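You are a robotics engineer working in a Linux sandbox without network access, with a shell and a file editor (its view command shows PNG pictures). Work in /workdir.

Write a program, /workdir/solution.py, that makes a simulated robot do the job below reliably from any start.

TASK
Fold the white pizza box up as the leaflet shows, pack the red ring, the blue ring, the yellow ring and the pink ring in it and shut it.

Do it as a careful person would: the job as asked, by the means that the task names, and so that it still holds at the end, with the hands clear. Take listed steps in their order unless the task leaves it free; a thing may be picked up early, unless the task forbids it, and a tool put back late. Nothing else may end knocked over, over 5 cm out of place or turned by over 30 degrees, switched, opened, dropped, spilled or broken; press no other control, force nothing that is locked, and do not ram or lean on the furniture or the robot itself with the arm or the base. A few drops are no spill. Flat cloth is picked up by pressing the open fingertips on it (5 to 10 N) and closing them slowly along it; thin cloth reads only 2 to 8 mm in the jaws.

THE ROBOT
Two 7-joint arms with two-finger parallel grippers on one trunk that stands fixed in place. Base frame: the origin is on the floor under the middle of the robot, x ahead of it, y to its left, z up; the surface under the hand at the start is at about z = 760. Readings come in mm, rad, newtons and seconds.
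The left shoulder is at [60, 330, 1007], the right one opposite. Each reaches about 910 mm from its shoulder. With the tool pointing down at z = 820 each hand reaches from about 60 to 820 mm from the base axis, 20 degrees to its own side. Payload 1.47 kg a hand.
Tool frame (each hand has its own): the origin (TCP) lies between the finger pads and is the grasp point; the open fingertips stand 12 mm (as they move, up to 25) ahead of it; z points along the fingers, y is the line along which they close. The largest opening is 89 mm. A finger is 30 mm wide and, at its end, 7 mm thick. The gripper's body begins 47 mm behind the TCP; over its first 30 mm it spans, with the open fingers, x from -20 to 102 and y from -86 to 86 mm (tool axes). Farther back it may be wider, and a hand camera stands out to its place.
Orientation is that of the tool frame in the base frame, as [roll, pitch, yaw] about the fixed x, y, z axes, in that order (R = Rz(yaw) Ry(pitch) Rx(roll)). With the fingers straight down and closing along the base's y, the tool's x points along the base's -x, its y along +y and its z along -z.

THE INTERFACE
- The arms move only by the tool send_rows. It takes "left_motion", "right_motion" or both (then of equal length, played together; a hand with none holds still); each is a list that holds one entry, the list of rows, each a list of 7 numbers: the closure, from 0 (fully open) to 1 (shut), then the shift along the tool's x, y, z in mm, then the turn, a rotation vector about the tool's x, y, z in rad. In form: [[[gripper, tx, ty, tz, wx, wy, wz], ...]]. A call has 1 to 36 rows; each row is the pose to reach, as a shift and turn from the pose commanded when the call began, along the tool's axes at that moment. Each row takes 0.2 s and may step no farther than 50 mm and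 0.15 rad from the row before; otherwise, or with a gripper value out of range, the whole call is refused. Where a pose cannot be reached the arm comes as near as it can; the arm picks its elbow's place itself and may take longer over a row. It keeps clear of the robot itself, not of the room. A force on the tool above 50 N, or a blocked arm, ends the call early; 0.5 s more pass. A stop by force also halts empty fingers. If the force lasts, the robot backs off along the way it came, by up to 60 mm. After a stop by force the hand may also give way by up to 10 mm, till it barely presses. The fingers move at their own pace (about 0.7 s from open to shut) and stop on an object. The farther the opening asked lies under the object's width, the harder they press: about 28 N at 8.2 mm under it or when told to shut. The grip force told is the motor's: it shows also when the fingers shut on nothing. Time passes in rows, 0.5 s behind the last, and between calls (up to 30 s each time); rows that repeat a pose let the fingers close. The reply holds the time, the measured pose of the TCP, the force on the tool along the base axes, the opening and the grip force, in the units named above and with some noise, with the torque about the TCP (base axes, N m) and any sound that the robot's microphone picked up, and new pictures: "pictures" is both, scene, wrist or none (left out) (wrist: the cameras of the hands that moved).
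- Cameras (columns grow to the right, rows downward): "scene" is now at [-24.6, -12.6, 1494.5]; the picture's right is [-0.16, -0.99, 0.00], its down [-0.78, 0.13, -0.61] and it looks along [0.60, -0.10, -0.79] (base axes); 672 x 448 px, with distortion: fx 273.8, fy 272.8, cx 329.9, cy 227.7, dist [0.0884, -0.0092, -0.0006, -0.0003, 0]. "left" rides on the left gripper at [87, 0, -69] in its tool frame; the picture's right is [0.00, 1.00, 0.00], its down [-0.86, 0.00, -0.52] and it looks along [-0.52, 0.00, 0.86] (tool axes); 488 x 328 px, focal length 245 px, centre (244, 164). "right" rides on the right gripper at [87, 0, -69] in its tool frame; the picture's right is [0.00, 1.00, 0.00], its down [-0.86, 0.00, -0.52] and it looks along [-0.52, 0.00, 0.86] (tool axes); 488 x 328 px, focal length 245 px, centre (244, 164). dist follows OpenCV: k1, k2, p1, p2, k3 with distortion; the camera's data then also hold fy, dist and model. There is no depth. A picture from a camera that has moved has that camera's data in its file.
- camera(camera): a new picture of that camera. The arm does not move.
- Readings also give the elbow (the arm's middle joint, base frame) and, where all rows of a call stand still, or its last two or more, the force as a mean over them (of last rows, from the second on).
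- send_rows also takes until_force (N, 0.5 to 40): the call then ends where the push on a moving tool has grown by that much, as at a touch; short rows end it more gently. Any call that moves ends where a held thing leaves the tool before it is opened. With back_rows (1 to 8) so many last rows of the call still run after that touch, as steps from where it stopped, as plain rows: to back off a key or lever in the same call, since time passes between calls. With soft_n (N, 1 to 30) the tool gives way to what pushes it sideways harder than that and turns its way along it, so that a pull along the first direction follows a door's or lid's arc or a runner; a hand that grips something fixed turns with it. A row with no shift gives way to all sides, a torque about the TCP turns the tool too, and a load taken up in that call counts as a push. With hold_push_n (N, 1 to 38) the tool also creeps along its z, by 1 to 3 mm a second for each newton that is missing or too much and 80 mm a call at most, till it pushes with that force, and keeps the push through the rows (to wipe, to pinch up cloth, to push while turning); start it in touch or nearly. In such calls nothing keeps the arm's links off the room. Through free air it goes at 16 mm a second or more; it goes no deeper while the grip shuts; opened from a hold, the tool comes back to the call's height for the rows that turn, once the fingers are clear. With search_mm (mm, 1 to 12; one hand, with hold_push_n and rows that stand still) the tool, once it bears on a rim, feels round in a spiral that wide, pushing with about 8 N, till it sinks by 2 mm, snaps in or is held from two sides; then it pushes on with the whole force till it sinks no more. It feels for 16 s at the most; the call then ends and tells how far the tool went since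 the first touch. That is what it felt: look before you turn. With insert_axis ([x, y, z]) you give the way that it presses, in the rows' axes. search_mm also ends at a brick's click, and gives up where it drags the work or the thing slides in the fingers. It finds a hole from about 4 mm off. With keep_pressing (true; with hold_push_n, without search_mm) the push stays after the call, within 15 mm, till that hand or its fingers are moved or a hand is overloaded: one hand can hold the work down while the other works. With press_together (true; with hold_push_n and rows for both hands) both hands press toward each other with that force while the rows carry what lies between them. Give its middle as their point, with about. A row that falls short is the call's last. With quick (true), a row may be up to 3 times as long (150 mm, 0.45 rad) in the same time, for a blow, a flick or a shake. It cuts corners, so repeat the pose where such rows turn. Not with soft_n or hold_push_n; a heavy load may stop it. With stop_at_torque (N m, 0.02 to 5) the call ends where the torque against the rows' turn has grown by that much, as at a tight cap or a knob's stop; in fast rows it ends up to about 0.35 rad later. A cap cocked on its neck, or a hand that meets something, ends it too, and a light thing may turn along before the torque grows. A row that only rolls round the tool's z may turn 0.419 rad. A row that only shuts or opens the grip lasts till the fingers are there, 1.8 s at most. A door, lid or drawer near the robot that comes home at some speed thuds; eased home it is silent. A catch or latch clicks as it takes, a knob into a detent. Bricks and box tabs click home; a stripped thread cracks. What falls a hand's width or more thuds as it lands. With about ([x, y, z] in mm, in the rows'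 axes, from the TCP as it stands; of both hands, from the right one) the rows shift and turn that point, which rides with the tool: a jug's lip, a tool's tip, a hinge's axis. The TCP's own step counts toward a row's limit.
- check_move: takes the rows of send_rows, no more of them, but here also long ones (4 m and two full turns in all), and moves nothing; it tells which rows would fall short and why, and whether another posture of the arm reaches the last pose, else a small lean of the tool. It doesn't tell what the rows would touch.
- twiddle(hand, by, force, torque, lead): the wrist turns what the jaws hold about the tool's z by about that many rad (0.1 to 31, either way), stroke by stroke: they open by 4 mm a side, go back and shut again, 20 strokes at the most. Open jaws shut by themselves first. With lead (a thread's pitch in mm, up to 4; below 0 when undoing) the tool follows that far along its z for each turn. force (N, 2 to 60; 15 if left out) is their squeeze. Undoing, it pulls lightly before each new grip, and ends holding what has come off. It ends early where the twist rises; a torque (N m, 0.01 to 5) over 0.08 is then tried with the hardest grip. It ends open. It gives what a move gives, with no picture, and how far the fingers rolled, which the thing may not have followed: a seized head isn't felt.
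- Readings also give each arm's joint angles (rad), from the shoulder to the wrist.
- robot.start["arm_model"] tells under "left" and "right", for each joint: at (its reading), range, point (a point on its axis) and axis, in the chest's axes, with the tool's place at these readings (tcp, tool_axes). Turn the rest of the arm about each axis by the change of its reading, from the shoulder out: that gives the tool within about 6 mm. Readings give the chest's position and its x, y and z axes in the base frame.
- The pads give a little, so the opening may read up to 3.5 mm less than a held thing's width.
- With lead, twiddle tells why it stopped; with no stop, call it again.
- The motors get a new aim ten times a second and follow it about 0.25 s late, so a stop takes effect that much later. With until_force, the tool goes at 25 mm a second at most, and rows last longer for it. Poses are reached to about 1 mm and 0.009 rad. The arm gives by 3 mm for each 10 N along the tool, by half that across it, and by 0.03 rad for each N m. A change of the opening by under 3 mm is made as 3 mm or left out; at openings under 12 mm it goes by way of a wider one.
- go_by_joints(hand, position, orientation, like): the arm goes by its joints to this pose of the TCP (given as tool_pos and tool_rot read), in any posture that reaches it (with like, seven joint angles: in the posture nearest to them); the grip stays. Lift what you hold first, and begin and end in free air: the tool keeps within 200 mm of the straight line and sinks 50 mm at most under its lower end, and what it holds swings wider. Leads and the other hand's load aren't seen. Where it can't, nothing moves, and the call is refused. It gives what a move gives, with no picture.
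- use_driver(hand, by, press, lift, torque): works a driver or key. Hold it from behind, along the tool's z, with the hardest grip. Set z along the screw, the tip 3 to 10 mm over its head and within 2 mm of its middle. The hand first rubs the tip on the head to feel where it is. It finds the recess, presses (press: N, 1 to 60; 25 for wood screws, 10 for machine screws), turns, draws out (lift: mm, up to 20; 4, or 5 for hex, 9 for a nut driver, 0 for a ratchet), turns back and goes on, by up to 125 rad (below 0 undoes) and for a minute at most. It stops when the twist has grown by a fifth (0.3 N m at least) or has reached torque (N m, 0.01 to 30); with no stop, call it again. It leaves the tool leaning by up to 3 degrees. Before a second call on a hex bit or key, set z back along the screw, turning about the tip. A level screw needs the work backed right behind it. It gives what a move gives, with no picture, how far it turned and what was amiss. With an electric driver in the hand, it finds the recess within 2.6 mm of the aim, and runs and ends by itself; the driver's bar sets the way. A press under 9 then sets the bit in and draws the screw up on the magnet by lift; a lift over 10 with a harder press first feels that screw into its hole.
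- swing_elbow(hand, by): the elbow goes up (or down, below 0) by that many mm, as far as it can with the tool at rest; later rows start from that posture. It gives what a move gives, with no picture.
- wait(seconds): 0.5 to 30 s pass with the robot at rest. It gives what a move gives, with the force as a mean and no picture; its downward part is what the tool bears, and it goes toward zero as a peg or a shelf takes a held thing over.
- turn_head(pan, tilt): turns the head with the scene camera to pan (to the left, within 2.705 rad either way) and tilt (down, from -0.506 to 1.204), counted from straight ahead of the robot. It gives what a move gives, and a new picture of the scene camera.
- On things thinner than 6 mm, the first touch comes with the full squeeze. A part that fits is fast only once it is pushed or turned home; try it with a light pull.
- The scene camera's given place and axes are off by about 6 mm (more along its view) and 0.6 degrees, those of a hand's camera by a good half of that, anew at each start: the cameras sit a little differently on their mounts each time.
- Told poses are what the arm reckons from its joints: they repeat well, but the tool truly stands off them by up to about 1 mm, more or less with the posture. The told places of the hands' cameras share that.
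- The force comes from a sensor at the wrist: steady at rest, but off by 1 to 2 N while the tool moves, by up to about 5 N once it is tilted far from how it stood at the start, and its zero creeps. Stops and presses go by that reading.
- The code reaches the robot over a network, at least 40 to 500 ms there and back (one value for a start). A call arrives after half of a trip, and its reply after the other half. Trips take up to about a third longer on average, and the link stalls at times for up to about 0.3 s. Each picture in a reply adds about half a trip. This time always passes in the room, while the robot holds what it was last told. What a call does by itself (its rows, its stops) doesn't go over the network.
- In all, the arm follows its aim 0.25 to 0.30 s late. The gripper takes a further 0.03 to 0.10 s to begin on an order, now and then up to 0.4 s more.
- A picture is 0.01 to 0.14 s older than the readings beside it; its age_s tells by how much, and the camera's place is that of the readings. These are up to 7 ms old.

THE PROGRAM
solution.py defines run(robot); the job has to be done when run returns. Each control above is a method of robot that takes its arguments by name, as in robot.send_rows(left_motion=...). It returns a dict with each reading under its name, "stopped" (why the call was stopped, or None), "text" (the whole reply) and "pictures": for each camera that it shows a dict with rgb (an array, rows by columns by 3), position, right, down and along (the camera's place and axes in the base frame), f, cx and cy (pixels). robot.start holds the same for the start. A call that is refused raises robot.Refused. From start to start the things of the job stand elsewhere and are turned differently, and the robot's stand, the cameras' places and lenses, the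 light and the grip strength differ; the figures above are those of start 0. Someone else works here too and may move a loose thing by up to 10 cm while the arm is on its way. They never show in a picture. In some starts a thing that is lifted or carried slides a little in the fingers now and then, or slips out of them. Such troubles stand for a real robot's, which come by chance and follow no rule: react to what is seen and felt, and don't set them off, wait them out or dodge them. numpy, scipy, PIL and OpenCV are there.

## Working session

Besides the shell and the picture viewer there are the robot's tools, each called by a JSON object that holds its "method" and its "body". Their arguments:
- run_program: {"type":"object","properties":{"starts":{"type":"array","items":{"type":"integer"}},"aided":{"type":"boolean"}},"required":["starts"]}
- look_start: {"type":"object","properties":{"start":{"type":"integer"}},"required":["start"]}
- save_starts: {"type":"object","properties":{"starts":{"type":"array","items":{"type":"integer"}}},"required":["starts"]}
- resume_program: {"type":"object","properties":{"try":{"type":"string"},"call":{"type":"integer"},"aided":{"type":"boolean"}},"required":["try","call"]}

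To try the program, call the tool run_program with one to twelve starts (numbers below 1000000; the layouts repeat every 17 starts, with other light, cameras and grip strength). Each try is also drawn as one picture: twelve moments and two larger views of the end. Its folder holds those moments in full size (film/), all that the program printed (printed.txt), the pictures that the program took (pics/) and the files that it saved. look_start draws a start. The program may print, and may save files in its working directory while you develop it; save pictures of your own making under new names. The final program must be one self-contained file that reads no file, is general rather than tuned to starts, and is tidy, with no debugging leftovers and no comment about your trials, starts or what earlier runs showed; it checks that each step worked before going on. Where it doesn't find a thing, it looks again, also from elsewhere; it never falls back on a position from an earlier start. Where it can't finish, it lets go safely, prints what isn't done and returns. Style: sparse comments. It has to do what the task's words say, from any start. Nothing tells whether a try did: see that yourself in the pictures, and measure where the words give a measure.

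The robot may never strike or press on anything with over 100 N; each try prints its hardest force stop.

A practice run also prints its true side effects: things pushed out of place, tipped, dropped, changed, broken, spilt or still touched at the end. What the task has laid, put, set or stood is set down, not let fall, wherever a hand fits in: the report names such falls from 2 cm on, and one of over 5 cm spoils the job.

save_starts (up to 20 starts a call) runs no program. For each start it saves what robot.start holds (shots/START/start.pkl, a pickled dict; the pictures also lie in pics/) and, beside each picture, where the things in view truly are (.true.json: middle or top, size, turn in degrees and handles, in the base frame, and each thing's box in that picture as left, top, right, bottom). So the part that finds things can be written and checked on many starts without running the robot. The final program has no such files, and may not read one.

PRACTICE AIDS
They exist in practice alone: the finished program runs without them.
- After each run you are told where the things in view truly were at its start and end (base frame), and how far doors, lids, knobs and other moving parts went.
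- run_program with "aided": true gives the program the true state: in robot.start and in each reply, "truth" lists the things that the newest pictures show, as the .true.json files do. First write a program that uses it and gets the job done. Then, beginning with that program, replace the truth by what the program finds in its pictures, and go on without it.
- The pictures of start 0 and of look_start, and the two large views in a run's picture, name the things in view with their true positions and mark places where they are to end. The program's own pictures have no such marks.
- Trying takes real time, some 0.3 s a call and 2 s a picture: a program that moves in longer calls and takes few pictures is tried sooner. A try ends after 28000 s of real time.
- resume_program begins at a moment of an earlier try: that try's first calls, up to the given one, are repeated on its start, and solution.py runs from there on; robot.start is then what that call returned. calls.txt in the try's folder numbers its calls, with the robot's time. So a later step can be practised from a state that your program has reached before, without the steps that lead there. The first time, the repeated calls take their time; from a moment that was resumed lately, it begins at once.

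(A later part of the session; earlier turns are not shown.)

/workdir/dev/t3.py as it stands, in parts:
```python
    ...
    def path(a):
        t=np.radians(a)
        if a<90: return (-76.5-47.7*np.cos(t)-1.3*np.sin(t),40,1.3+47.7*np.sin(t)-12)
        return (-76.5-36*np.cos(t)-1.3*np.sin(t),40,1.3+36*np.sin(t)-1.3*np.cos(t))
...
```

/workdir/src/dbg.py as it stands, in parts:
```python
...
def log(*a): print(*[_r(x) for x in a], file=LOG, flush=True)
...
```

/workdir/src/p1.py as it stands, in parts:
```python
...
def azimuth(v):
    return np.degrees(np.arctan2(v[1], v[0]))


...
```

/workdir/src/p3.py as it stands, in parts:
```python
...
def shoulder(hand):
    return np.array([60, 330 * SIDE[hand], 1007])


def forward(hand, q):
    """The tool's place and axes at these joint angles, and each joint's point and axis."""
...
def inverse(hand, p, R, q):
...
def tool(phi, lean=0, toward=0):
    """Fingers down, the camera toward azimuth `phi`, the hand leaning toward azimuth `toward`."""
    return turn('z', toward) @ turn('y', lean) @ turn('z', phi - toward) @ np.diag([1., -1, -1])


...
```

```bash
cd /workdir
mkdir -p bak && cp src/p?.py bak/ && python3 dev/sum.py runs/042_* | cut -c1-420; cat runs/042_*/printed.txt
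```

```text
042_start1 
  find blank 0s#0: <ELBOW 1 -444.0> <ELBOW 2 -444.0> cal True [164,104,192,216] [164,104,192,216] 
  fold side 18s#8: u9 u10 u11 nw=87 u9 u10 u10 fw=85 
  fold ears 114s#48: nw=85 fw=84 fbe=89 nbe=89 nw=86 fw=84 ffe=87 nfe=86 
  lock front 186s#76: u7 u5 u7 R11N r23@9 r9@10 r9@7 r9@5 <note 102 ['heard: click,click']> r10@14 
  fold wings 260s#108: u9 u10 u12 nw=91 u10 u9 u10 fw=95 HIGH1.1 u9 u10 HIGH1.1 u11 t=50 
  raise lid 380s#161: raised3.1 bw=38 
  pack rings 421s#180: <ELBOW 187 -415.2> <ELBOW 189 -423.0> <ELBOW 191 -423.0> <ELBOW 192 -425.0> <ELBOW 193 -424.8> g0/16.2/41.2 <ELBOW 199 -402.1> <ELBOW 201 -407.1> <ELBOW 203 -406.9> <ELBOW 204 -414.0> <ELBOW 205 -413.2> g0/16.3/41.2 <ELBOW 211 -427.0> <ELBOW 213 -434.0> <ELBOW 215 -433.8> <ELBOW 216 -443.8> <ELBOW 217 -442.9> g0/16.4/41.2 <ELBOW 223 -378.8> <ELBOW 225 -396.1> <ELBOW 227 -397.1> <ELBOW 228 -413.
  shut lid 525s#236: <ELBOW 237 -387.9> <ELBOW 238 -388.0> <ELBOW 239 -389.1> <ELBOW 240 -389.1> <ELBOW 241 -382.8> <ELBOW 242 -384.1> <ELBOW 243 -384.1> lever53.6 167:6N 173:6N 173:-0N 185:8N shutTrue
042_start19 
  find blank 0s#0: <ELBOW 1 -384.1> <ELBOW 2 -384.1> cal True [151,103,186,205] [151,103,186,205] 
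  fold side 17s#8: u8 u10 u11 nw=85 u10 u9 u10 fw=86 
  fold ears 105s#44: nw=85 fw=84 fbe=89 nbe=90 nw=85 fw=84 ffe=87 nfe=86 
  lock front 176s#72: u8 u5 u6 R11N r22@15 r10@16 r10@14 r10@11 <note 97 ['heard: click,click']> r10@8 
  fold wings 247s#103: u8 u9 u10 nw=90 u10 u9 u10 LOCl(48/48 -1.5,3.0,-0.5) fw=94 u9 u10 u11 t=49 
  raise lid 368s#156: raised2.9 bw=37 
  pack rings 410s#175: <ELBOW 182 -374.1> <ELBOW 184 -379.2> <ELBOW 186 -378.8> <ELBOW 187 -386.1> <ELBOW 188 -385.1> g0/16.7/41.3 g0/16.3/41.3 g0/16.3/41.3 <note 213 ['row 15 (right hand): the held thing left the tool; the commanded pos> <TROUBLE row 15 (right hand): the held thing left the tool;> <in box {'red': [28.4,30.2,17.0],'blue': [-30.4,29.9,17.0]}> g-60/17.4/40.3 g0/16.2/41.3 <in box {'red': [28.4,30.2,17.0
  shut lid 535s#249: lever57.8 167:5N 173:4N 173:93N 185:6N LOCr(73/87 -3.6,1.5,-0.5) shutTrue
042_start21 
  find blank 0s#0: cal True [144,98,188,202] [144,98,188,202] 
  fold side 16s#8: u8 u10 u11 nw=87 u9 u9 u10 fw=84 
  fold ears 110s#48: nw=86 fw=83 fbe=89 nbe=88 LOCr(36/36 3.4,1.1,-0.3) LOCr(52/52 3.7,1.1,-0.5) nw=87 fw=83 ffe=88 nfe=87 
  lock front 181s#76: u8 u6 u6 R11N r23@15 r21@16 r19@16 r17@16 r10@14 r10@11 <note 103 ['heard: click,click']> r9@8 
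  fold wings 256s#109: u8 u10 u11 LOCl(71/71 -0.7,3.0,-0.2) nw=91 u9 u9 u10 fw=94 u9 u10 u11 LOCl(54/54 -0.3,3.1,-0.2) t=49 
  raise lid 375s#162: raised3.2 bw=38 
  pack rings 415s#181: g0/16.0/40.4 <ELBOW 202 -376.0> <ELBOW 204 -376.0> <note 205 ['the right forearm leant on something,up to 59 N','hardest press of base,trunk o> <ELBOW 205 -375.1> <note 206 ['hardest press of base,trunk or arm so far: 59 N']> <ELBOW 206 -374.1> g0/6.5/40.0 <note 207 ['hardest press of base,trunk or arm so far: 59 N']> <note 208 ['hardest press of base,trunk or arm so far: 59 N']> <note 209 ['ha
  shut lid 508s#237: <note 238 ['hardest press of base,trunk or arm so far: 59 N']> <note 239 ['hardest press of base,trunk or arm so far: 59 N']> <note 240 ['hardest press of base,trunk or arm so far: 59 N']> <note 241 ['hardest press of base,trunk or arm so far: 59 N']> <note 242 ['hardest press of base,trunk or arm so far: 59 N']> <note 243 ['hardest press of base,trunk or arm so far: 59 N']> <note 244 ['hardest p
042_start22 
  find blank 0s#0: cal True [153,98,195,216] [153,98,195,216] 
  fold side 16s#8: u8 u10 u11 nw=88 u10 u9 u10 fw=84 
  fold ears 102s#44: nw=87 fw=82 fbe=89 nbe=87 nw=87 fw=83 ffe=87 nfe=85 
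  lock front 172s#72: u8 u5 u7 R14N r23@15 r15@17 r9@15 r9@12 <note 96 ['heard: click,click']> r9@9 
  fold wings 245s#102: LOCl(94/94 1.3,3.7,0.0) LOCl(94/94 1.4,3.8,0.2) u8 u10 u11 LOCl(71/71 1.1,3.7,0.1) nw=91 u10 u9 u10 LOCl(48/48 1.7,3.4,0.2) fw=93 u9 u10 u11 LOCl(54/54 1.7,3.9,0.2) t=49 
  raise lid 365s#155: raised2.9 bw=38 
  pack rings 406s#174: <ELBOW 186 -377.0> <ELBOW 187 -375.1> g0/15.9/40.0 <ELBOW 193 -375.9> <ELBOW 195 -381.0> <ELBOW 197 -386.0> <note 198 ['the right forearm leant on something,up to 53 N','hardest press of base,trunk o> <ELBOW 198 -376.8> <note 199 ['hardest press of base,trunk or arm so far: 52 N']> <ELBOW 199 -375.9> g0/8.2/40.3 <note 200 ['hardest press of base,trunk or arm so far: 52 N']> <note 201 ['hardest 
  shut lid 506s#230: <note 231 ['hardest press of base,trunk or arm so far: 52 N']> <note 232 ['hardest press of base,trunk or arm so far: 52 N']> <note 233 ['hardest press of base,trunk or arm so far: 52 N']> <note 234 ['hardest press of base,trunk or arm so far: 52 N']> <note 235 ['hardest press of base,trunk or arm so far: 52 N']> <note 236 ['hardest press of base,trunk or arm so far: 52 N']> <note 237 ['hardest p
042_start24 
  find blank 0s#0: cal True [152,100,191,207] [152,100,191,207] 
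  fold side 18s#8: u8 u10 u11 nw=88 u9 u9 u10 fw=86 
  fold ears 117s#44: nw=86 fw=85 fbe=90 nbe=89 nw=86 fw=83 ffe=88 nfe=86 
  lock front 195s#72: u8 u5 u7 R11N r22@15 r17@16 r10@15 r9@12 r9@9 <note 98 ['heard: click,click']> r9@6 
  fold wings 280s#104: u8 u10 u11 nw=92 u10 u9 u9 fw=94 u9 u10 u11 t=52 
  raise lid 416s#157: raised3.2 bw=40 
  pack rings 462s#176: g0/16.4/41.2 g0/16.3/41.2 g0/15.9/41.2 g0/15.8/41.2 <in box {'red': [30.1,30.2,17.0],'blue': [-30.2,30.1,17.0],'yellow': [29.7,-25.6,17.0],'pin> 
  shut lid 585s#237: lever57.3 167:4N 173:3N 173:92N 185:4N shutTrue
042_start26 
  find blank 0s#0: cal True [145,109,190,195] [145,109,190,195] 
  fold side 18s#8: u8 u11 u11 nw=87 u10 u9 u9 fw=84 
  fold ears 112s#48: nw=86 fw=82 fbe=89 nbe=88 LOCr(36/36 3.8,2.0,-0.2) LOCr(52/52 3.7,2.3,-0.2) nw=87 fw=82 ffe=88 nfe=85 
  lock front 182s#76: u8 u5 u6 R11N r22@14 r17@15 r10@14 r10@12 <note 100 ['heard: click,click']> r9@9 
  fold wings 250s#106: u8 u9 u11 nw=90 u9 u8 u9 fw=91 u8 u9 u10 t=47 
  raise lid 369s#160: raised3.1 LOCr(80/87 -0.9,3.1,-0.1) bw=37 
  pack rings 410s#179: g0/15.6/41.1 g0/15.7/41.1 g0/15.6/41.1 g0/15.7/0.0 LOCr(74/88 -0.9,3.0,-0.2) <in box {'red': [29.3,30.8,17.0],'blue': [-29.5,32.4,17.0],'yellow': [28.8,-23.4,17.0]}> <note 249 ['the right forearm leant on something,up to 44 N','row 4 (right hand)> <ELBOW 249 -382.9> <TROUBLE row 4 (right hand): the arm was blocked; the comma> <ELBOW 250 -382.9> <ELBOW 251 -382.9> <ELBOW 252 -387.9> <ELBOW 254 -
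  shut lid 547s#265: <note 266 ['hardest press of base,trunk or arm so far: 51 N']> <note 267 ['hardest press of base,trunk or arm so far: 51 N']> <note 268 ['hardest press of base,trunk or arm so far: 51 N']> <note 269 ['hardest press of base,trunk or arm so far: 51 N']> <note 270 ['hardest press of base,trunk or arm so far: 51 N']> <note 271 ['hardest press of base,trunk or arm so far: 51 N']> <note 272 ['hardest p
042_start28 
  find blank 0s#0: cal True [141,98,188,192] [141,98,188,192] 
  fold side 17s#8: u8 u10 u12 nw=87 u10 u8 u10 fw=84 
  fold ears 122s#48: nw=86 fw=83 fbe=88 nbe=88 nw=89 fw=85 ffe=88 nfe=85 
  lock front 197s#76: u7 u5 u6 R12N r21@10 r10@10 r9@7 r9@4 <note 101 ['heard: click,click']> r9@14 
  fold wings 278s#108: u8 u10 u12 nw=91 u10 u9 u10 fw=93 u8 u9 u11 t=49 
  raise lid 408s#161: raised2.7 bw=37 
  pack rings 452s#180: <ELBOW 187 -399.0> <ELBOW 189 -404.0> <ELBOW 191 -403.1> <ELBOW 192 -410.0> <ELBOW 193 -410.0> g0/16.6/40.7 <ELBOW 201 -372.9> <ELBOW 203 -372.9> <ELBOW 204 -376.9> <ELBOW 205 -376.1> g0/16.7/40.3 <ELBOW 213 -382.0> <ELBOW 215 -382.0> <ELBOW 216 -394.1> <ELBOW 217 -392.0> g0/16.6/40.7 g0/16.6/40.3 <in box {'red': [27.6,30.9,17.0],'blue': [-29.8,33.7,17.0],'yellow': [27.5,-23.3,17.0],'pin> 
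  shut lid 568s#236: lever51.6 167:5N 173:2N 173:92N 185:4N shutTrue
042_start29 
  find blank 0s#0: cal True [148,100,191,216] [148,100,191,216] 
  fold side 17s#8: u8 u10 u11 nw=88 u9 u9 u9 fw=85 
  fold ears 122s#48: nw=86 fw=83 fbe=90 nbe=89 nw=88 fw=85 ffe=87 nfe=84 
  lock front 199s#76: u6 u5 u7 R12N r21@12 r9@13 r9@10 r9@7 r9@5 <note 103 ['heard: click,click']> r10@14 
  fold wings 282s#109: u8 u10 u11 nw=92 u9 u8 u9 fw=91 u10 u10 u10 t=49 
  raise lid 410s#162: raised2.9 bw=38 
  pack rings 453s#181: g0/16.2/41.2 g0/16.3/41.2 <note 212 ['the right forearm leant on something,up to 20 N','row 11 (right hand> <ELBOW 212 -374.9> <TROUBLE row 11 (right hand): the arm was blocked; the comm> <ELBOW 213 -374.9> <ELBOW 214 -374.9> <note 215 ['the right forearm leant on something,up to 17 N','row 1 (right hand)> <ELBOW 215 -383.8> <TROUBLE row 1 (right hand): the arm was blocked; the comma> <note 216
  shut lid 577s#246: <note 247 ['hardest press of base,trunk or arm so far: 58 N']> <note 248 ['hardest press of base,trunk or arm so far: 58 N']> <note 249 ['hardest press of base,trunk or arm so far: 58 N']> <note 250 ['hardest press of base,trunk or arm so far: 58 N']> <note 251 ['hardest press of base,trunk or arm so far: 58 N']> <note 252 ['hardest press of base,trunk or arm so far: 58 N']> <note 253 ['hardest p
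042_start30 
  find blank 0s#0: cal True [133,98,190,192] [133,98,190,192] 
  fold side 16s#8: u8 u9 u11 nw=87 u8 u9 u9 fw=85 
  fold ears 112s#48: nw=86 fw=84 fbe=90 nbe=90 nw=86 fw=83 ffe=87 nfe=85 
  lock front 181s#76: u7 u5 u7 R11N r20@14 r9@13 r9@11 r9@8 r9@6 <note 103 ['heard: click,click']> r10@15 
  fold wings 256s#109: u8 u9 u11 nw=90 u10 u8 u10 fw=93 u9 u10 u10 t=49 
  raise lid 374s#162: raised2.9 bw=36 
  pack rings 414s#181: g0/16.7/41.1 <note 200 ['the right forearm leant on something,up to 84 N','row 10 (right hand> <ELBOW 200 -379.0> <TROUBLE row 10 (right hand): the arm was blocked (forearm > <ELBOW 201 -379.0> <ELBOW 202 -379.0> <note 203 ['the right forearm leant on something,up to 30 N','row 1 (right hand)> <ELBOW 203 -388.0> <TROUBLE row 1 (right hand): the arm was blocked (forearm o> <note 204 ['the right 
  shut lid 528s#251: <note 252 ['hardest press of base,trunk or arm so far: 71 N']> <note 253 ['hardest press of base,trunk or arm so far: 71 N']> <note 254 ['hardest press of base,trunk or arm so far: 71 N']> <note 255 ['hardest press of base,trunk or arm so far: 71 N']> <note 256 ['hardest press of base,trunk or arm so far: 71 N']> <note 257 ['hardest press of base,trunk or arm so far: 71 N']> <note 258 ['hardest p
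042_start31 
  find blank 0s#0: cal True [149,102,190,201] [149,102,190,201] 
  fold side 17s#8: u9 u10 u11 nw=87 u10 u10 u10 fw=85 
  fold ears 118s#48: nw=86 fw=84 fbe=91/86.3 nbe=91 nw=88 fw=84 ffe=87 nfe=84 
  lock front 192s#76: u8 u6 u8 R13N r23@14 r21@15 r19@16 r17@16 r14@15 r9@13 r9@10 r9@6 <note 105 ['heard: click,click']> r9@12 
  fold wings 279s#112: u8 u10 u10 nw=91 u9 u9 u9 fw=94 u9 u11 u10 t=51 
  raise lid 403s#165: raised2.8 bw=37 
  pack rings 446s#184: <ELBOW 193 -385.9> <ELBOW 195 -386.1> <ELBOW 196 -398.3> <ELBOW 197 -396.1> g0/16.5/40.3 g0/16.2/40.3 <ELBOW 215 -378.2> <ELBOW 217 -395.0> <ELBOW 219 -395.1> <ELBOW 220 -405.0> <ELBOW 221 -404.8> g0/16.2/40.3 <ELBOW 232 -378.1> <ELBOW 233 -375.1> g0/16.6/40.9 <in box {'red': [30.0,31.5,17.0],'blue': [-31.5,34.5,17.0],'yellow': [28.5,-22.5,17.0],'pin> 
  shut lid 553s#240: <ELBOW 241 -369.1> <ELBOW 242 -368.1> <ELBOW 243 -368.9> <ELBOW 244 -368.9> lever53.6 167:4N 173:4N 173:94N 185:3N shutTrue
042_start32 
  find blank 0s#0: cal True [138,103,189,198] [138,103,189,199] 
  fold side 18s#8: u8 u11 u12 nw=87 u10 u9 u10 fw=85 
  fold ears 124s#48: nw=86 fw=83 fbe=90 nbe=89 nw=86 fw=84 ffe=88 nfe=87 
  lock front 202s#76: u7 u6 u7 R10N r22@13 r10@13 r10@11 <note 100 ['heard: click,click']> r10@8 
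  fold wings 280s#106: u8 u9 u10 nw=91 u9 u9 u9 fw=93 u9 u10 u11 t=53 
  raise lid 415s#159: raised2.7 bw=39 
  pack rings 461s#178: g0/16.6/41.0 <ELBOW 202 -372.9> <ELBOW 203 -371.8> g0/16.6/41.0 g0/16.6/41.0 <ELBOW 221 -371.0> <ELBOW 223 -380.9> <ELBOW 225 -381.0> <ELBOW 226 -385.9> <ELBOW 227 -384.9> g0/16.5/41.0 <in box {'red': [27.7,29.3,17.0],'blue': [-29.3,29.2,17.0],'yellow': [30.8,-27.7,17.0],'pin> 
  shut lid 578s#234: lever57.9 167:4N 173:4N 173:92N 185:3N shutTrue
042_start33 
  find blank 0s#0: cal True [145,103,179,209] [145,103,179,209] 
  fold side 17s#8: u8 u11 u12 nw=87 u9 u9 u10 LOCl(26/26 0.2,3.2,0.1) fw=85 
  fold ears 117s#48: nw=86 fw=84 fbe=90 nbe=89 LOCr(36/36 3.2,2.5,0.2) LOCr(52/52 3.4,2.6,0.4) nw=86 fw=83 ffe=90 nfe=85 
  lock front 191s#76: u9 u7 u6 R9N r22@16 r10@17 r9@15 r9@12 r9@10 r9@7 <note 103 ['heard: click,click']> r9@5 
  fold wings 272s#109: LOCl(94/94 0.5,3.6,0.2) LOCl(94/94 0.6,3.7,0.2) u8 u10 u12 LOCl(71/71 0.2,3.7,0.2) nw=90 u9 u0 u9 u9 u9 LOCl(48/48 0.6,3.7,0.2) fw=92 u9 u10 u10 LOCl(54/54 0.5,3.7,0.4) t=50 
  raise lid 412s#168: raised3.1 LOCr(81/88 -0.2,3.7,0.4) bw=37 
  pack rings 454s#187: <ELBOW 194 -369.8> <ELBOW 196 -377.1> <ELBOW 198 -376.9> <ELBOW 199 -383.9> <ELBOW 200 -383.0> g0/15.2/40.4 g0/15.5/40.0 <ELBOW 223 -376.0> <ELBOW 224 -374.1> g0/15.5/40.0 g-75/15.4/41.2 LOCr(73/87 -0.3,3.4,0.4) <in box {'red': [28.7,32.8,17.0],'blue': [-29.8,31.7,17.0],'yellow': [28.3,-22.7,17.0],'pin> 
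  shut lid 564s#243: <ELBOW 244 -376.1> <ELBOW 245 -375.1> <ELBOW 246 -376.0> <ELBOW 247 -375.0> <ELBOW 248 -372.9> <ELBOW 249 -372.9> <ELBOW 250 -372.9> lever56.3 167:4N 173:4N 173:94N 185:3N LOCr(73/87 -1.6,3.4,0.1) shutTrue
```

```bash
cd /workdir && grep -h "leant" runs/042_*/log.txt | cut -c1-230 | head -30; grep -l leant runs/*/log.txt | tr '\n' ' '; grep -n -i "forearm" runs/042_start30/calls.txt | head -3 | cut -c1-300
```

```text
   note 205 ['the right forearm leant on something, up to 59 N', 'hardest press of base, trunk or arm so far: 59 N', 'stopped in row 17 (right hand): the arm was blocked (forearm on something outside); the commanded pose is now ']
   note 198 ['the right forearm leant on something, up to 53 N', 'hardest press of base, trunk or arm so far: 52 N', 'stopped in row 19 (right hand): the arm was blocked (forearm on something outside); the commanded pose is now ']
   note 249 ['the right forearm leant on something, up to 44 N', 'stopped in row 4 (right hand): the arm was blocked; the commanded pose is now the measured one']
   note 257 ['the right forearm leant on something, up to 53 N', 'hardest press of base, trunk or arm so far: 51 N', 'stopped in row 21 (right hand): the arm was blocked (forearm on something outside); the commanded pose is now ']
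   note 212 ['the right forearm leant on something, up to 20 N', 'stopped in row 11 (right hand): the arm was blocked; the commanded pose is now the measured one']
   note 215 ['the right forearm leant on something, up to 17 N', 'stopped in row 1 (right hand): the arm was blocked; the commanded pose is now the measured one']
   note 216 ['the right forearm leant on something, up to 8 N']
   note 217 ['the right forearm leant on something, up to 6 N']
   note 218 ['the right forearm leant on something, up to 58 N', 'hardest press of base, trunk or arm so far: 58 N', 'stopped in row 1 (right hand): the arm was blocked (forearm on something outside); the commanded pose is now t']
   note 200 ['the right forearm leant on something, up to 84 N', 'stopped in row 10 (right hand): the arm was blocked (forearm on something outside); the commanded pose is now ']
   note 203 ['the right forearm leant on something, up to 30 N', 'stopped in row 1 (right hand): the arm was blocked (forearm on something outside); the commanded pose is now t']
   note 204 ['the right forearm leant on something, up to 11 N']
   note 205 ['the right forearm leant on something, up to 11 N']
   note 206 ['the right forearm leant on something, up to 72 N', 'hardest press of base, trunk or arm so far: 71 N', 'stopped in row 1 (right hand): the arm was blocked (forearm on something outside); the commanded pose is now t']
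   note 209 ['the right forearm leant on something, up to 22 N', 'hardest press of base, trunk or arm so far: 71 N', 'stopped in row 1 (right hand): the arm was blocked (forearm on something outside); the commanded pose is now t']
   note 212 ['the right forearm leant on something, up to 42 N', 'hardest press of base, trunk or arm so far: 71 N']
   note 213 ['the right forearm leant on something, up to 42 N', 'hardest press of base, trunk or arm so far: 71 N']
   note 215 ['the right forearm leant on something, up to 43 N', 'hardest press of base, trunk or arm so far: 71 N']
runs/003_start0/log.txt runs/042_start21/log.txt runs/042_start22/log.txt runs/042_start26/log.txt runs/042_start29/log.txt runs/042_start30/log.txt 
```

```bash
cd /workdir && cat > dev/arm.py <<'E'
import pickle,numpy as np,glob,re,sys
sys.path.insert(0,'/workdir')
exec(open('/workdir/src/p1.py').read()); exec(open('/workdir/src/p3.py').read())
np.set_printoptions(suppress=True,linewidth=200,precision=2)
def load(f):
    out=[]
    with open(f,'rb') as h:
        while True:
            try: out.append(pickle.load(h))
            except EOFError: break
    return out
E
python3 - <<'E'
exec(open('/workdir/dev/arm.py').read())
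for d in sorted(glob.glob('runs/042_*')):
    A={a[0]:a[2] for a in load(d+'/arms.pkl')}
    L=[int(m) for m in re.findall(r'note (\d+) \[.the right forearm leant',open(d+'/log.txt').read())]
    for n in L[:3]:
        r=A[n]; p,R,P,ax=forward('right',r['right_joint angles'])
        print(d[8:],n,np.round(p),'elb',np.round(P[3]),'ax',ax[3],'wr',np.round(P[5]),np.array(r['right_joint angles']))
    n=min(A,key=lambda n:A[n]['right_elbow'][1] if n>20 else 0)
    r=A[n]; p,R,P,ax=forward('right',r['right_joint angles'])
    print('  most',d[8:],n,np.round(p),'elb',np.round(P[3]),'ax',ax[3],'wr',np.round(P[5]),np.array(r['right_joint angles']))
E
```

```text
  most _start1 216 [ 627. -382.  793.] elb [ 248. -445. 1207.] ax [0.1  0.9  0.42] wr [ 554. -402. 1040.] [-0.7   0.69  0.71  1.78 -0.57  0.89  0.28]
  most _start19 187 [ 597. -242.  793.] elb [ 253. -386. 1227.] ax [-0.13  0.93  0.35] wr [ 529. -278. 1039.] [-0.45  0.59  0.67  1.91 -0.5   0.81  0.5 ]
_start21 205 [ 544. -299.  802.] elb [ 200. -376. 1266.] ax [-0.04  0.98  0.2 ] wr [ 470. -320. 1048.] [-0.52  0.36  0.59  2.17 -0.33  0.68  0.3 ]
  most _start21 202 [ 542. -302.  847.] elb [ 174. -376. 1278.] ax [-0.06  0.98  0.19] wr [ 469. -321. 1094.] [-0.68  0.28  0.76  2.15 -0.27  0.81  0.26]
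_start22 198 [ 603. -269.  801.] elb [ 244. -377. 1236.] ax [-0.09  0.96  0.27] wr [ 529. -296. 1047.] [-0.39  0.54  0.56  1.92 -0.4   0.78  0.38]
  most _start22 197 [ 600. -272.  848.] elb [ 226. -386. 1248.] ax [-0.12  0.95  0.3 ] wr [ 529. -300. 1094.] [-0.52  0.48  0.7   1.89 -0.39  0.91  0.37]
  most _start24 178 [ 491. -184.  975.] elb [  64. -345. 1304.] ax [-0.37  0.93  0.05] wr [ 374. -214. 1204.] [ 0.66 -0.19 -0.28  2.27 -0.19  0.88  0.59]
_start26 249 [ 615. -225.  914.] elb [ 224. -383. 1250.] ax [-0.25  0.9   0.36] wr [ 540. -259. 1158.] [-0.55  0.49  0.88  1.75 -0.44  1.07  0.49]
_start26 257 [ 635. -229.  799.] elb [ 276. -385. 1204.] ax [-0.14  0.9   0.41] wr [ 566. -266. 1045.] [-0.4   0.7   0.68  1.73 -0.56  0.9   0.52]
  most _start26 256 [ 633. -236.  848.] elb [ 260. -391. 1219.] ax [-0.18  0.89  0.42] wr [ 566. -272. 1095.] [-0.47  0.64  0.78  1.7  -0.52  1.01  0.49]
  most _start28 192 [ 640. -304.  793.] elb [ 269. -410. 1204.] ax [-0.02  0.92  0.4 ] wr [ 569. -332. 1040.] [-0.51  0.7   0.66  1.74 -0.54  0.89  0.39]
_start29 212 [ 452. -275.  893.] elb [  79. -375. 1301.] ax [-0.17  0.97  0.16] wr [ 381. -296. 1141.] [ 1.02 -0.21 -0.85  2.41 -0.22  0.89  0.35]
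_start29 215 [ 451. -298.  895.] elb [  73. -384. 1299.] ax [-0.12  0.98  0.19] wr [ 379. -317. 1142.] [ 0.98 -0.24 -0.88  2.42 -0.24  0.9   0.29]
_start29 216 [ 451. -298.  895.] elb [  73. -384. 1299.] ax [-0.12  0.98  0.19] wr [ 379. -317. 1142.] [ 0.98 -0.24 -0.88  2.42 -0.24  0.9   0.29]
  most _start29 215 [ 451. -298.  895.] elb [  73. -384. 1299.] ax [-0.12  0.98  0.19] wr [ 379. -317. 1142.] [ 0.98 -0.24 -0.88  2.42 -0.24  0.9   0.29]
_start30 200 [ 452. -202.  892.] elb [ 106. -379. 1297.] ax [-0.34  0.92  0.21] wr [ 387. -239. 1139.] [ 1.52 -0.23 -1.17  2.36 -0.28  0.89  0.57]
_start30 203 [ 451. -211.  894.] elb [ 103. -388. 1296.] ax [-0.33  0.91  0.23] wr [ 385. -247. 1141.] [ 1.48 -0.26 -1.15  2.37 -0.32  0.91  0.57]
_start30 204 [ 451. -210.  894.] elb [ 103. -388. 1296.] ax [-0.33  0.91  0.23] wr [ 385. -246. 1142.] [ 1.48 -0.26 -1.15  2.37 -0.32  0.91  0.57]
  most _start30 212 [ 448. -220.  896.] elb [  96. -389. 1297.] ax [-0.31  0.92  0.23] wr [ 382. -255. 1143.] [ 1.38 -0.26 -1.07  2.38 -0.3   0.91  0.5 ]
  most _start31 220 [ 572. -301.  793.] elb [ 225. -405. 1243.] ax [-0.02  0.95  0.32] wr [ 501. -330. 1039.] [-0.62  0.51  0.71  2.05 -0.5   0.75  0.4 ]
  most _start32 226 [ 585. -255.  793.] elb [ 243. -386. 1235.] ax [-0.11  0.94  0.32] wr [ 518. -289. 1040.] [-0.46  0.55  0.65  1.97 -0.46  0.78  0.46]
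  most _start33 199 [ 555. -198.  794.] elb [ 240. -384. 1238.] ax [-0.21  0.9   0.38] wr [ 495. -243. 1041.] [-0.49  0.55  0.8   2.04 -0.56  0.79  0.65]
```

View /workdir/start0/pics/000_scene.png

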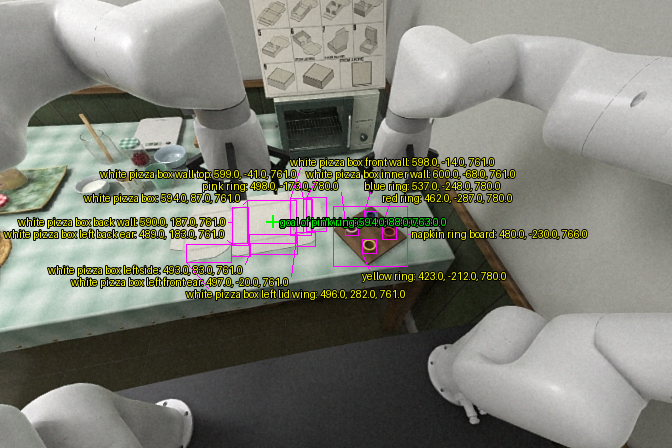

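```bash
cd /workdir && cat > dev/elb.py <<'E'
exec(open('/workdir/dev/arm.py').read())
def pose(r): return np.array(r['right_tool_pos']),Rot.from_euler('xyz',r['right_tool_rot']).as_matrix()
def follow(q,a,b,W=np.ones(7),n=20):
    q=np.array(q,float); w=Rot.from_matrix(a[1].T@b[1]).as_rotvec()
    for t in np.arange(1,n+1)/n:
        p,R=a[0]+(b[0]-a[0])*t,a[1]@Rot.from_rotvec(w*t).as_matrix()
        for _ in range(3):
            pn,Rn,P,ax=forward('right',q)
            e=np.r_[(p-pn)/300,Rot.from_matrix(R@Rn.T).as_rotvec()]
            J=np.vstack([np.cross(ax,pn-P).T/300,ax.T])
            q=q+W*(J.T@np.linalg.solve((J*W)@J.T+1e-5*np.eye(6),e))
    return q
E
python3 - <<'E'
exec(open('/workdir/dev/elb.py').read())
for d,lo,hi in (('runs/038_start27',196,236),('runs/042_start28',180,215)):
  A=load(d+'/arms.pkl')
  for (n0,_,a),(n,name,b) in zip(A,A[1:]):
    if lo<=n<=hi and np.linalg.norm(pose(a)[0]-pose(b)[0])>30 or (lo<=n<=hi and name=='go_by_joints'):
        q=follow(a['right_joint angles'],pose(a),pose(b))
        print(n,name[:4],np.round(pose(b)[0]),np.round(b['right_elbow']),'model',np.round(forward('right',q)[2][3]),np.array(b['right_joint angles'])[:3],q[:3])
E
```

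```text
197 send [475.  44. 913.] [ 102. -228. 1283.] model [ 102. -227. 1283.] [ 1.49  0.23 -0.71] [ 1.5   0.23 -0.72]
200 send [ 543. -226.  975.] [ 101. -352. 1301.] model [ 100. -350. 1301.] [ 1.29 -0.12 -1.03] [ 1.25 -0.12 -1.  ]
203 send [ 430. -278.  898.] [  63. -426. 1289.] model [  63. -425. 1289.] [ 1.14 -0.4  -0.96] [ 1.13 -0.39 -0.96]
205 send [ 429. -278.  848.] [  85. -393. 1297.] model [  85. -395. 1296.] [ 1.2  -0.26 -1.07] [ 1.21 -0.26 -1.08]
208 send [ 428. -279.  792.] [ 116. -301. 1298.] model [ 116. -302. 1298.] [ 1.38  0.07 -1.22] [ 1.35  0.07 -1.2 ]
210 send [543.  85. 813.] [ 178. -106. 1163.] model [ 173. -100. 1158.] [ 1.23  0.88 -0.74] [ 1.26  0.91 -0.8 ]
213 send [543.  84. 865.] [ 175. -119. 1182.] model [ 174. -117. 1181.] [ 1.23  0.81 -0.76] [ 1.23  0.81 -0.78]
215 send [ 476. -346.  897.] [  86. -393. 1297.] model [  86. -393. 1297.] [ 1.17 -0.23 -1.18] [ 1.17 -0.23 -1.18]
217 send [ 476. -348.  848.] [ 117. -317. 1299.] model [ 117. -317. 1299.] [ 1.3   0.06 -1.34] [ 1.31  0.05 -1.35]
220 send [ 476. -346.  792.] [ 157. -257. 1279.] model [ 157. -255. 1278.] [ 1.02  0.3  -1.04] [ 1.03  0.31 -1.05]
222 send [ 476. -346.  865.] [ 105. -355. 1300.] model [ 105. -358. 1300.] [ 1.24 -0.09 -1.28] [ 1.27 -0.09 -1.31]
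224 send [474.  42. 912.] [ 102. -230. 1284.] model [ 102. -229. 1284.] [ 1.49  0.22 -0.7 ] [ 1.5   0.22 -0.71]
227 send [ 541. -226.  974.] [  99. -354. 1301.] model [  99. -354. 1301.] [ 1.25 -0.13 -1.  ] [ 1.25 -0.13 -1.  ]
230 send [ 443. -274.  898.] [  72. -408. 1294.] model [  72. -408. 1294.] [ 1.15 -0.33 -0.97] [ 1.14 -0.33 -0.97]
232 send [ 443. -276.  848.] [  95. -370. 1300.] model [  95. -371. 1300.] [ 1.21 -0.17 -1.08] [ 1.23 -0.17 -1.09]
235 send [ 444. -275.  792.] [ 125. -284. 1294.] model [ 125. -282. 1293.] [ 1.22  0.14 -1.05] [ 1.24  0.14 -1.07]
182 send [ 528. -243.  976.] [  79. -342. 1304.] model [  79. -343. 1304.] [ 0.62 -0.13 -0.4 ] [ 0.67 -0.14 -0.44]
183 go_b [ 528. -244.  975.] [  68. -285. 1301.] model [  79. -342. 1304.] [-0.7  -0.19  0.86] [ 0.62 -0.13 -0.4 ]
187 send [ 637. -303.  898.] [ 234. -399. 1238.] model [ 235. -399. 1238.] [-0.57  0.54  0.76] [-0.57  0.54  0.76]
189 send [ 639. -304.  848.] [ 250. -404. 1224.] model [ 250. -405. 1224.] [-0.54  0.61  0.7 ] [-0.55  0.61  0.71]
192 send [ 639. -304.  792.] [ 269. -410. 1204.] model [ 269. -409. 1204.] [-0.51  0.7   0.66] [-0.5   0.7   0.65]
194 send [556.  65. 812.] [ 286. -237. 1178.] model [ 285. -237. 1178.] [0.28 0.81 0.55] [0.28 0.8  0.54]
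197 send [557.  65. 864.] [ 273. -239. 1195.] model [ 274. -241. 1194.] [0.28 0.73 0.55] [0.27 0.74 0.57]
199 send [ 581. -228.  886.] [ 204. -367. 1265.] model [ 203. -364. 1266.] [-0.5   0.38  0.76] [-0.47  0.37  0.74]
201 send [ 591. -234.  848.] [ 226. -373. 1250.] model [ 226. -374. 1250.] [-0.45  0.47  0.7 ] [-0.46  0.47  0.71]
204 send [ 592. -234.  792.] [ 250. -377. 1231.] model [ 251. -378. 1230.] [-0.4   0.57  0.63] [-0.41  0.57  0.64]
206 send [498.  70. 813.] [ 260. -243. 1210.] model [ 256. -240. 1212.] [0.28 0.67 0.56] [0.31 0.65 0.52]
209 send [498.  69. 866.] [ 243. -250. 1227.] model [ 244. -251. 1227.] [0.27 0.58 0.58] [0.26 0.59 0.6 ]
211 send [ 570. -349.  899.] [ 170. -367. 1281.] model [ 170. -369. 1281.] [-0.57  0.24  0.56] [-0.6   0.24  0.6 ]
213 send [ 569. -351.  849.] [ 189. -382. 1270.] model [ 189. -378. 1271.] [-0.59  0.33  0.58] [-0.55  0.32  0.53]
```

```bash
cd /workdir && python3 - <<'E'
exec(open('/workdir/dev/elb.py').read())
def P(x,y,z,R): return np.array([x,y,z],float),R
over=P(545,-200,975,tool(0,12,180)); box=P(520,90,865,tool(-45))
def out(q):
    _,_,p,ax=forward('right',q); return -p[3][1]+90*ax[3][1]
rings=[(340,-180),(340,-280),(420,-280),(430,-350),(500,-220),(520,-350),(600,-200),(620,-340),(700,-230),(700,-320)]
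print(rings)
for sw in (-0.8,-0.6,-0.4,-0.2,0,0.2,0.4,0.6):
    b=np.radians(azimuth(over[0]-shoulder('right')))
    q0=inverse('right',*over,np.array([b-sw,-0.1,sw,2.1,0,0.9,0.3]))
    res=[]
    for x,y in rings:
        q=q0; w=0; a=over
        for k in range(2):
          for c in (P(x,y,898,tool(0)),P(x,y,848,tool(0)),P(x,y,790,tool(0)),P(x,y,850,tool(0)),P((x+520)/2,(y+90)/2,850,tool(-22)),box,P((x+520)/2,(y+90)/2,880,tool(-22))):
            q=follow(q,a,c,n=8); a=c; w=max(w,out(q))
        res.append(int(w))
    print(sw,q0[:3],int(out(q0)),res)
E
```

```text
[(340, -180), (340, -280), (420, -280), (430, -350), (500, -220), (520, -350), (600, -200), (620, -340), (700, -230), (700, -320)]
-0.8 [ 1.06 -0.05 -0.77] 413 [514, 560, 507, 521, 393, 402, 315, 341, 310, 335]
-0.6 [ 0.87 -0.04 -0.58] 410 [493, 533, 482, 488, 396, 409, 334, 360, 327, 352]
-0.4 [ 0.67 -0.04 -0.38] 408 [473, 504, 461, 465, 398, 413, 351, 379, 345, 371]
-0.2 [ 0.47 -0.04 -0.18] 406 [452, 475, 444, 447, 400, 417, 367, 397, 364, 390]
0 [ 0.27 -0.04  0.02] 404 [432, 447, 428, 432, 402, 420, 382, 413, 382, 409]
0.2 [ 0.07 -0.04  0.22] 402 [412, 420, 413, 423, 404, 428, 397, 432, 399, 428]
0.4 [-0.14 -0.04  0.41] 400 [390, 397, 412, 425, 413, 442, 413, 453, 416, 448]
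0.6 [-0.34 -0.04  0.61] 397 [391, 395, 413, 427, 428, 457, 432, 473, 432, 465]
```

```bash
cd /workdir && cat dev/fake2.py; python3 - <<'E'
exec(open('/workdir/dev/elb.py').read())
def out(q):
    _,_,p,ax=forward('right',q); return -p[3][1]+90*ax[3][1]
# largest outward reach by stage in the last runs
for d in sorted(glob.glob('runs/042_*')):
    A=load(d+'/arms.pkl'); S=[int(l.split()[-1]) for l in open(d+'/log.txt') if l.startswith('==')]+[999]
    print(d,[int(max(out(a[2]['right_joint angles']) for a in A if lo<a[0]<=hi)) for lo,hi in zip(S,S[1:])], [a[2]['right_joint angles'][:3] for a in A if a[0]==S[6]+2])
E
```

```text
# offline dry run of src build: python3 dev/fake2.py x y yaw ...
import sys,pickle,os,traceback
import numpy as np
from scipy.spatial.transform import Rotation as Rot
os.chdir('/tmp')
G={}; exec(compile(open('/workdir/solution.py').read(),'solution.py','exec'),G)
ST=pickle.load(open('/workdir/shots/0/start.pkl','rb'))
class Fake:
    class Refused(Exception): pass
    def __init__(s,x,y,yaw):
        s.q={h:np.array(ST[h+'_joint angles']) for h in ('left','right')}
        s.p={};s.R={};s.g={'left':0,'right':0};s.t=0;s.box=np.array((x,y,yaw));s.n=0;s.told=0
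        for h in s.q: s.p[h],s.R[h]=G['forward'](h,s.q[h])[:2]
        s.start=s.reply()
    def reply(s,stopped=None):
        r=dict(t=s.t,stopped=stopped,text='heard: click, click' if 'seat_tabs' in s.who() and s.n%7==0 else '',pictures=ST['pictures'])
        for h in s.q:
            o=88.7*(1-s.g[h]); o=41 if o<1 and ('pick' in s.who() or 'carry' in s.who() or 'set_down' in s.who()) and s.p[h][2]<850 else max(o,9 if 'seat_tabs' in s.who() else 3)
            r.update({h+'_tool_pos':s.p[h].copy(),h+'_tool_rot':Rot.from_matrix(s.R[h]).as_euler('xyz'),h+'_contact_force':s.F(h),h+'_moment':np.zeros(3),h+'_opening':o,h+'_grasp_force':25*(o==41),h+'_joint angles':s.q[h].tolist()})
        return r
    def F(s,h):
        for f,_ in traceback.walk_stack(None):
            if f.f_code.co_name=='lift_flap' and 'out' in f.f_locals: return 8*np.array(f.f_locals['out'])+[0,0,3]
        return np.zeros(3)
    def who(s): return '>'.join(f.name+':'+str(f.lineno) for f in traceback.extract_stack() if f.filename=='solution.py' and f.name not in('play','call','move','run'))
    def send_rows(s,until_force=None,**k):
        s.n+=1; stopped=None; s.t+=0.7
        for h in s.q:
            if h+'_motion' not in k: continue
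            rows=np.array(k[h+'_motion'][0]); assert 0<len(rows)<=36
            p0,R0=s.p[h],s.R[h]; worst=[9,9,0,0]; prev=np.zeros(7)
            for r in rows:
                assert np.linalg.norm(r[1:4]-prev[1:4])<=50 and 0<=r[0]<=1,(r,s.who())
                assert np.linalg.norm((Rot.from_rotvec(prev[4:]).inv()*Rot.from_rotvec(r[4:])).as_rotvec())<=0.15,s.who(); prev=r
                p,R=p0+R0@r[1:4],R0@Rot.from_rotvec(r[4:]).as_matrix()
                s.p[h],s.R[h],s.g[h]=p,R,r[0]
                q=G['inverse'](h,p,R,s.q[h])
                if q is None: worst[2]+=1
                else:
                    s.q[h]=q; worst[0]=min(worst[0],q[3]); worst[1]=min(worst[1],np.minimum(q-G['JOINT_LOW'],G['JOINT_HIGH']-q).min()); worst[3]=min(worst[3],G['forward'](h,q)[2][3][1])
                floor=810 if 'shut_lid' in s.who() else 772 if 'pick' in s.who() else 760.5
                if until_force and p[2]+R[2,2]*G['tip_reach'](r[0])<floor: stopped='touch';break
            if (worst[2] or worst[0]<0.95 or worst[1]<0.3 or worst[3]<-370) and s.told<8: s.told+=1; print(s.n,h,s.who(),np.round(worst,2),np.round(s.q[h],2))
        s.t+=0.2*len(rows)
        return s.reply(stopped)
    def go_by_joints(s,hand,position,orientation,like):
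        s.p[hand],s.R[hand],s.q[hand]=np.array(position),Rot.from_euler('xyz',orientation).as_matrix(),np.array(like); s.t+=4; return s.reply()
    def camera(s,camera): return s.reply()
    def wait(s,seconds): s.t+=seconds+.2; return s.reply()
J=G['Job']
J.locate=lambda s,h: None
import random
def crease(s,b,a,n,f): G['INFO']['line']=0.4; return 85 if random.random()>FAIL or 'wall' in n else 30
G['View'].crease=crease
def shut(s,b): G['INFO']['slit']=(1,2,3); return random.random()>FAIL*2
G['View'].lid_is_shut=shut
FAIL=float(os.environ.get('FAIL',0))
J.look=(lambda o: lambda s,h,v: (o(s,h,v),s.view(h))[1])(J.look)
G['View'].search=lambda s,*a: f.box.copy()
def fit(v,b,*a,**k): G['INFO'].update(hits=0,seen=0); return b,{},True
G['fit']=fit
RP={'red':[700,-300,788.],'blue':[400,-380,788.],'yellow':[340,-200,788.],'pink':[520,-150,788.]}
G['View'].ring=lambda s,c,a,sp: np.array([*a[:2],777.]) if sp==60 else np.array(RP[c])
J.look_into_box=(lambda o: lambda s: (o(s),s.view('right'))[1])(J.look_into_box)
a=[float(x) for x in sys.argv[1:]]
for i in range(0,len(a),3):
    print('==',a[i:i+3]); f=Fake(*a[i:i+3]); G['run'](f); print('time',round(f.t),'calls',f.n)
runs/042_start1 [525, 402, 368, 396, 291, 348, 525, 465] [[0.517, -0.014, -0.412]]
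runs/042_start19 [460, 379, 353, 384, 239, 301, 469, 418] [[0.696, -0.199, -0.298]]
runs/042_start21 [357, 414, 406, 435, 296, 351, 463, 415] [[0.356, -0.169, -0.159]]
runs/042_start22 [357, 390, 364, 395, 256, 315, 470, 394] [[0.562, -0.134, -0.239]]
runs/042_start24 [358, 384, 357, 386, 243, 306, 428, 383] [[0.663, -0.19, -0.284]]
runs/042_start26 [449, 369, 324, 368, 225, 288, 471, 414] [[0.757, -0.065, -0.396]]
runs/042_start28 [396, 396, 357, 392, 270, 325, 492, 414] [[0.621, -0.134, -0.401]]
runs/042_start29 [372, 372, 329, 375, 239, 297, 471, 315] [[0.613, 0.04, -0.323]]
runs/042_start30 [367, 367, 313, 353, 225, 286, 471, 292] [[0.759, 0.021, -0.461]]
runs/042_start31 [376, 375, 322, 352, 235, 294, 490, 441] [[1.091, -0.108, -0.831]]
runs/042_start32 [378, 382, 349, 386, 238, 300, 470, 414] [[0.618, -0.073, -0.258]]
runs/042_start33 [371, 371, 326, 370, 228, 289, 465, 437] [[0.709, -0.037, -0.354]]
```

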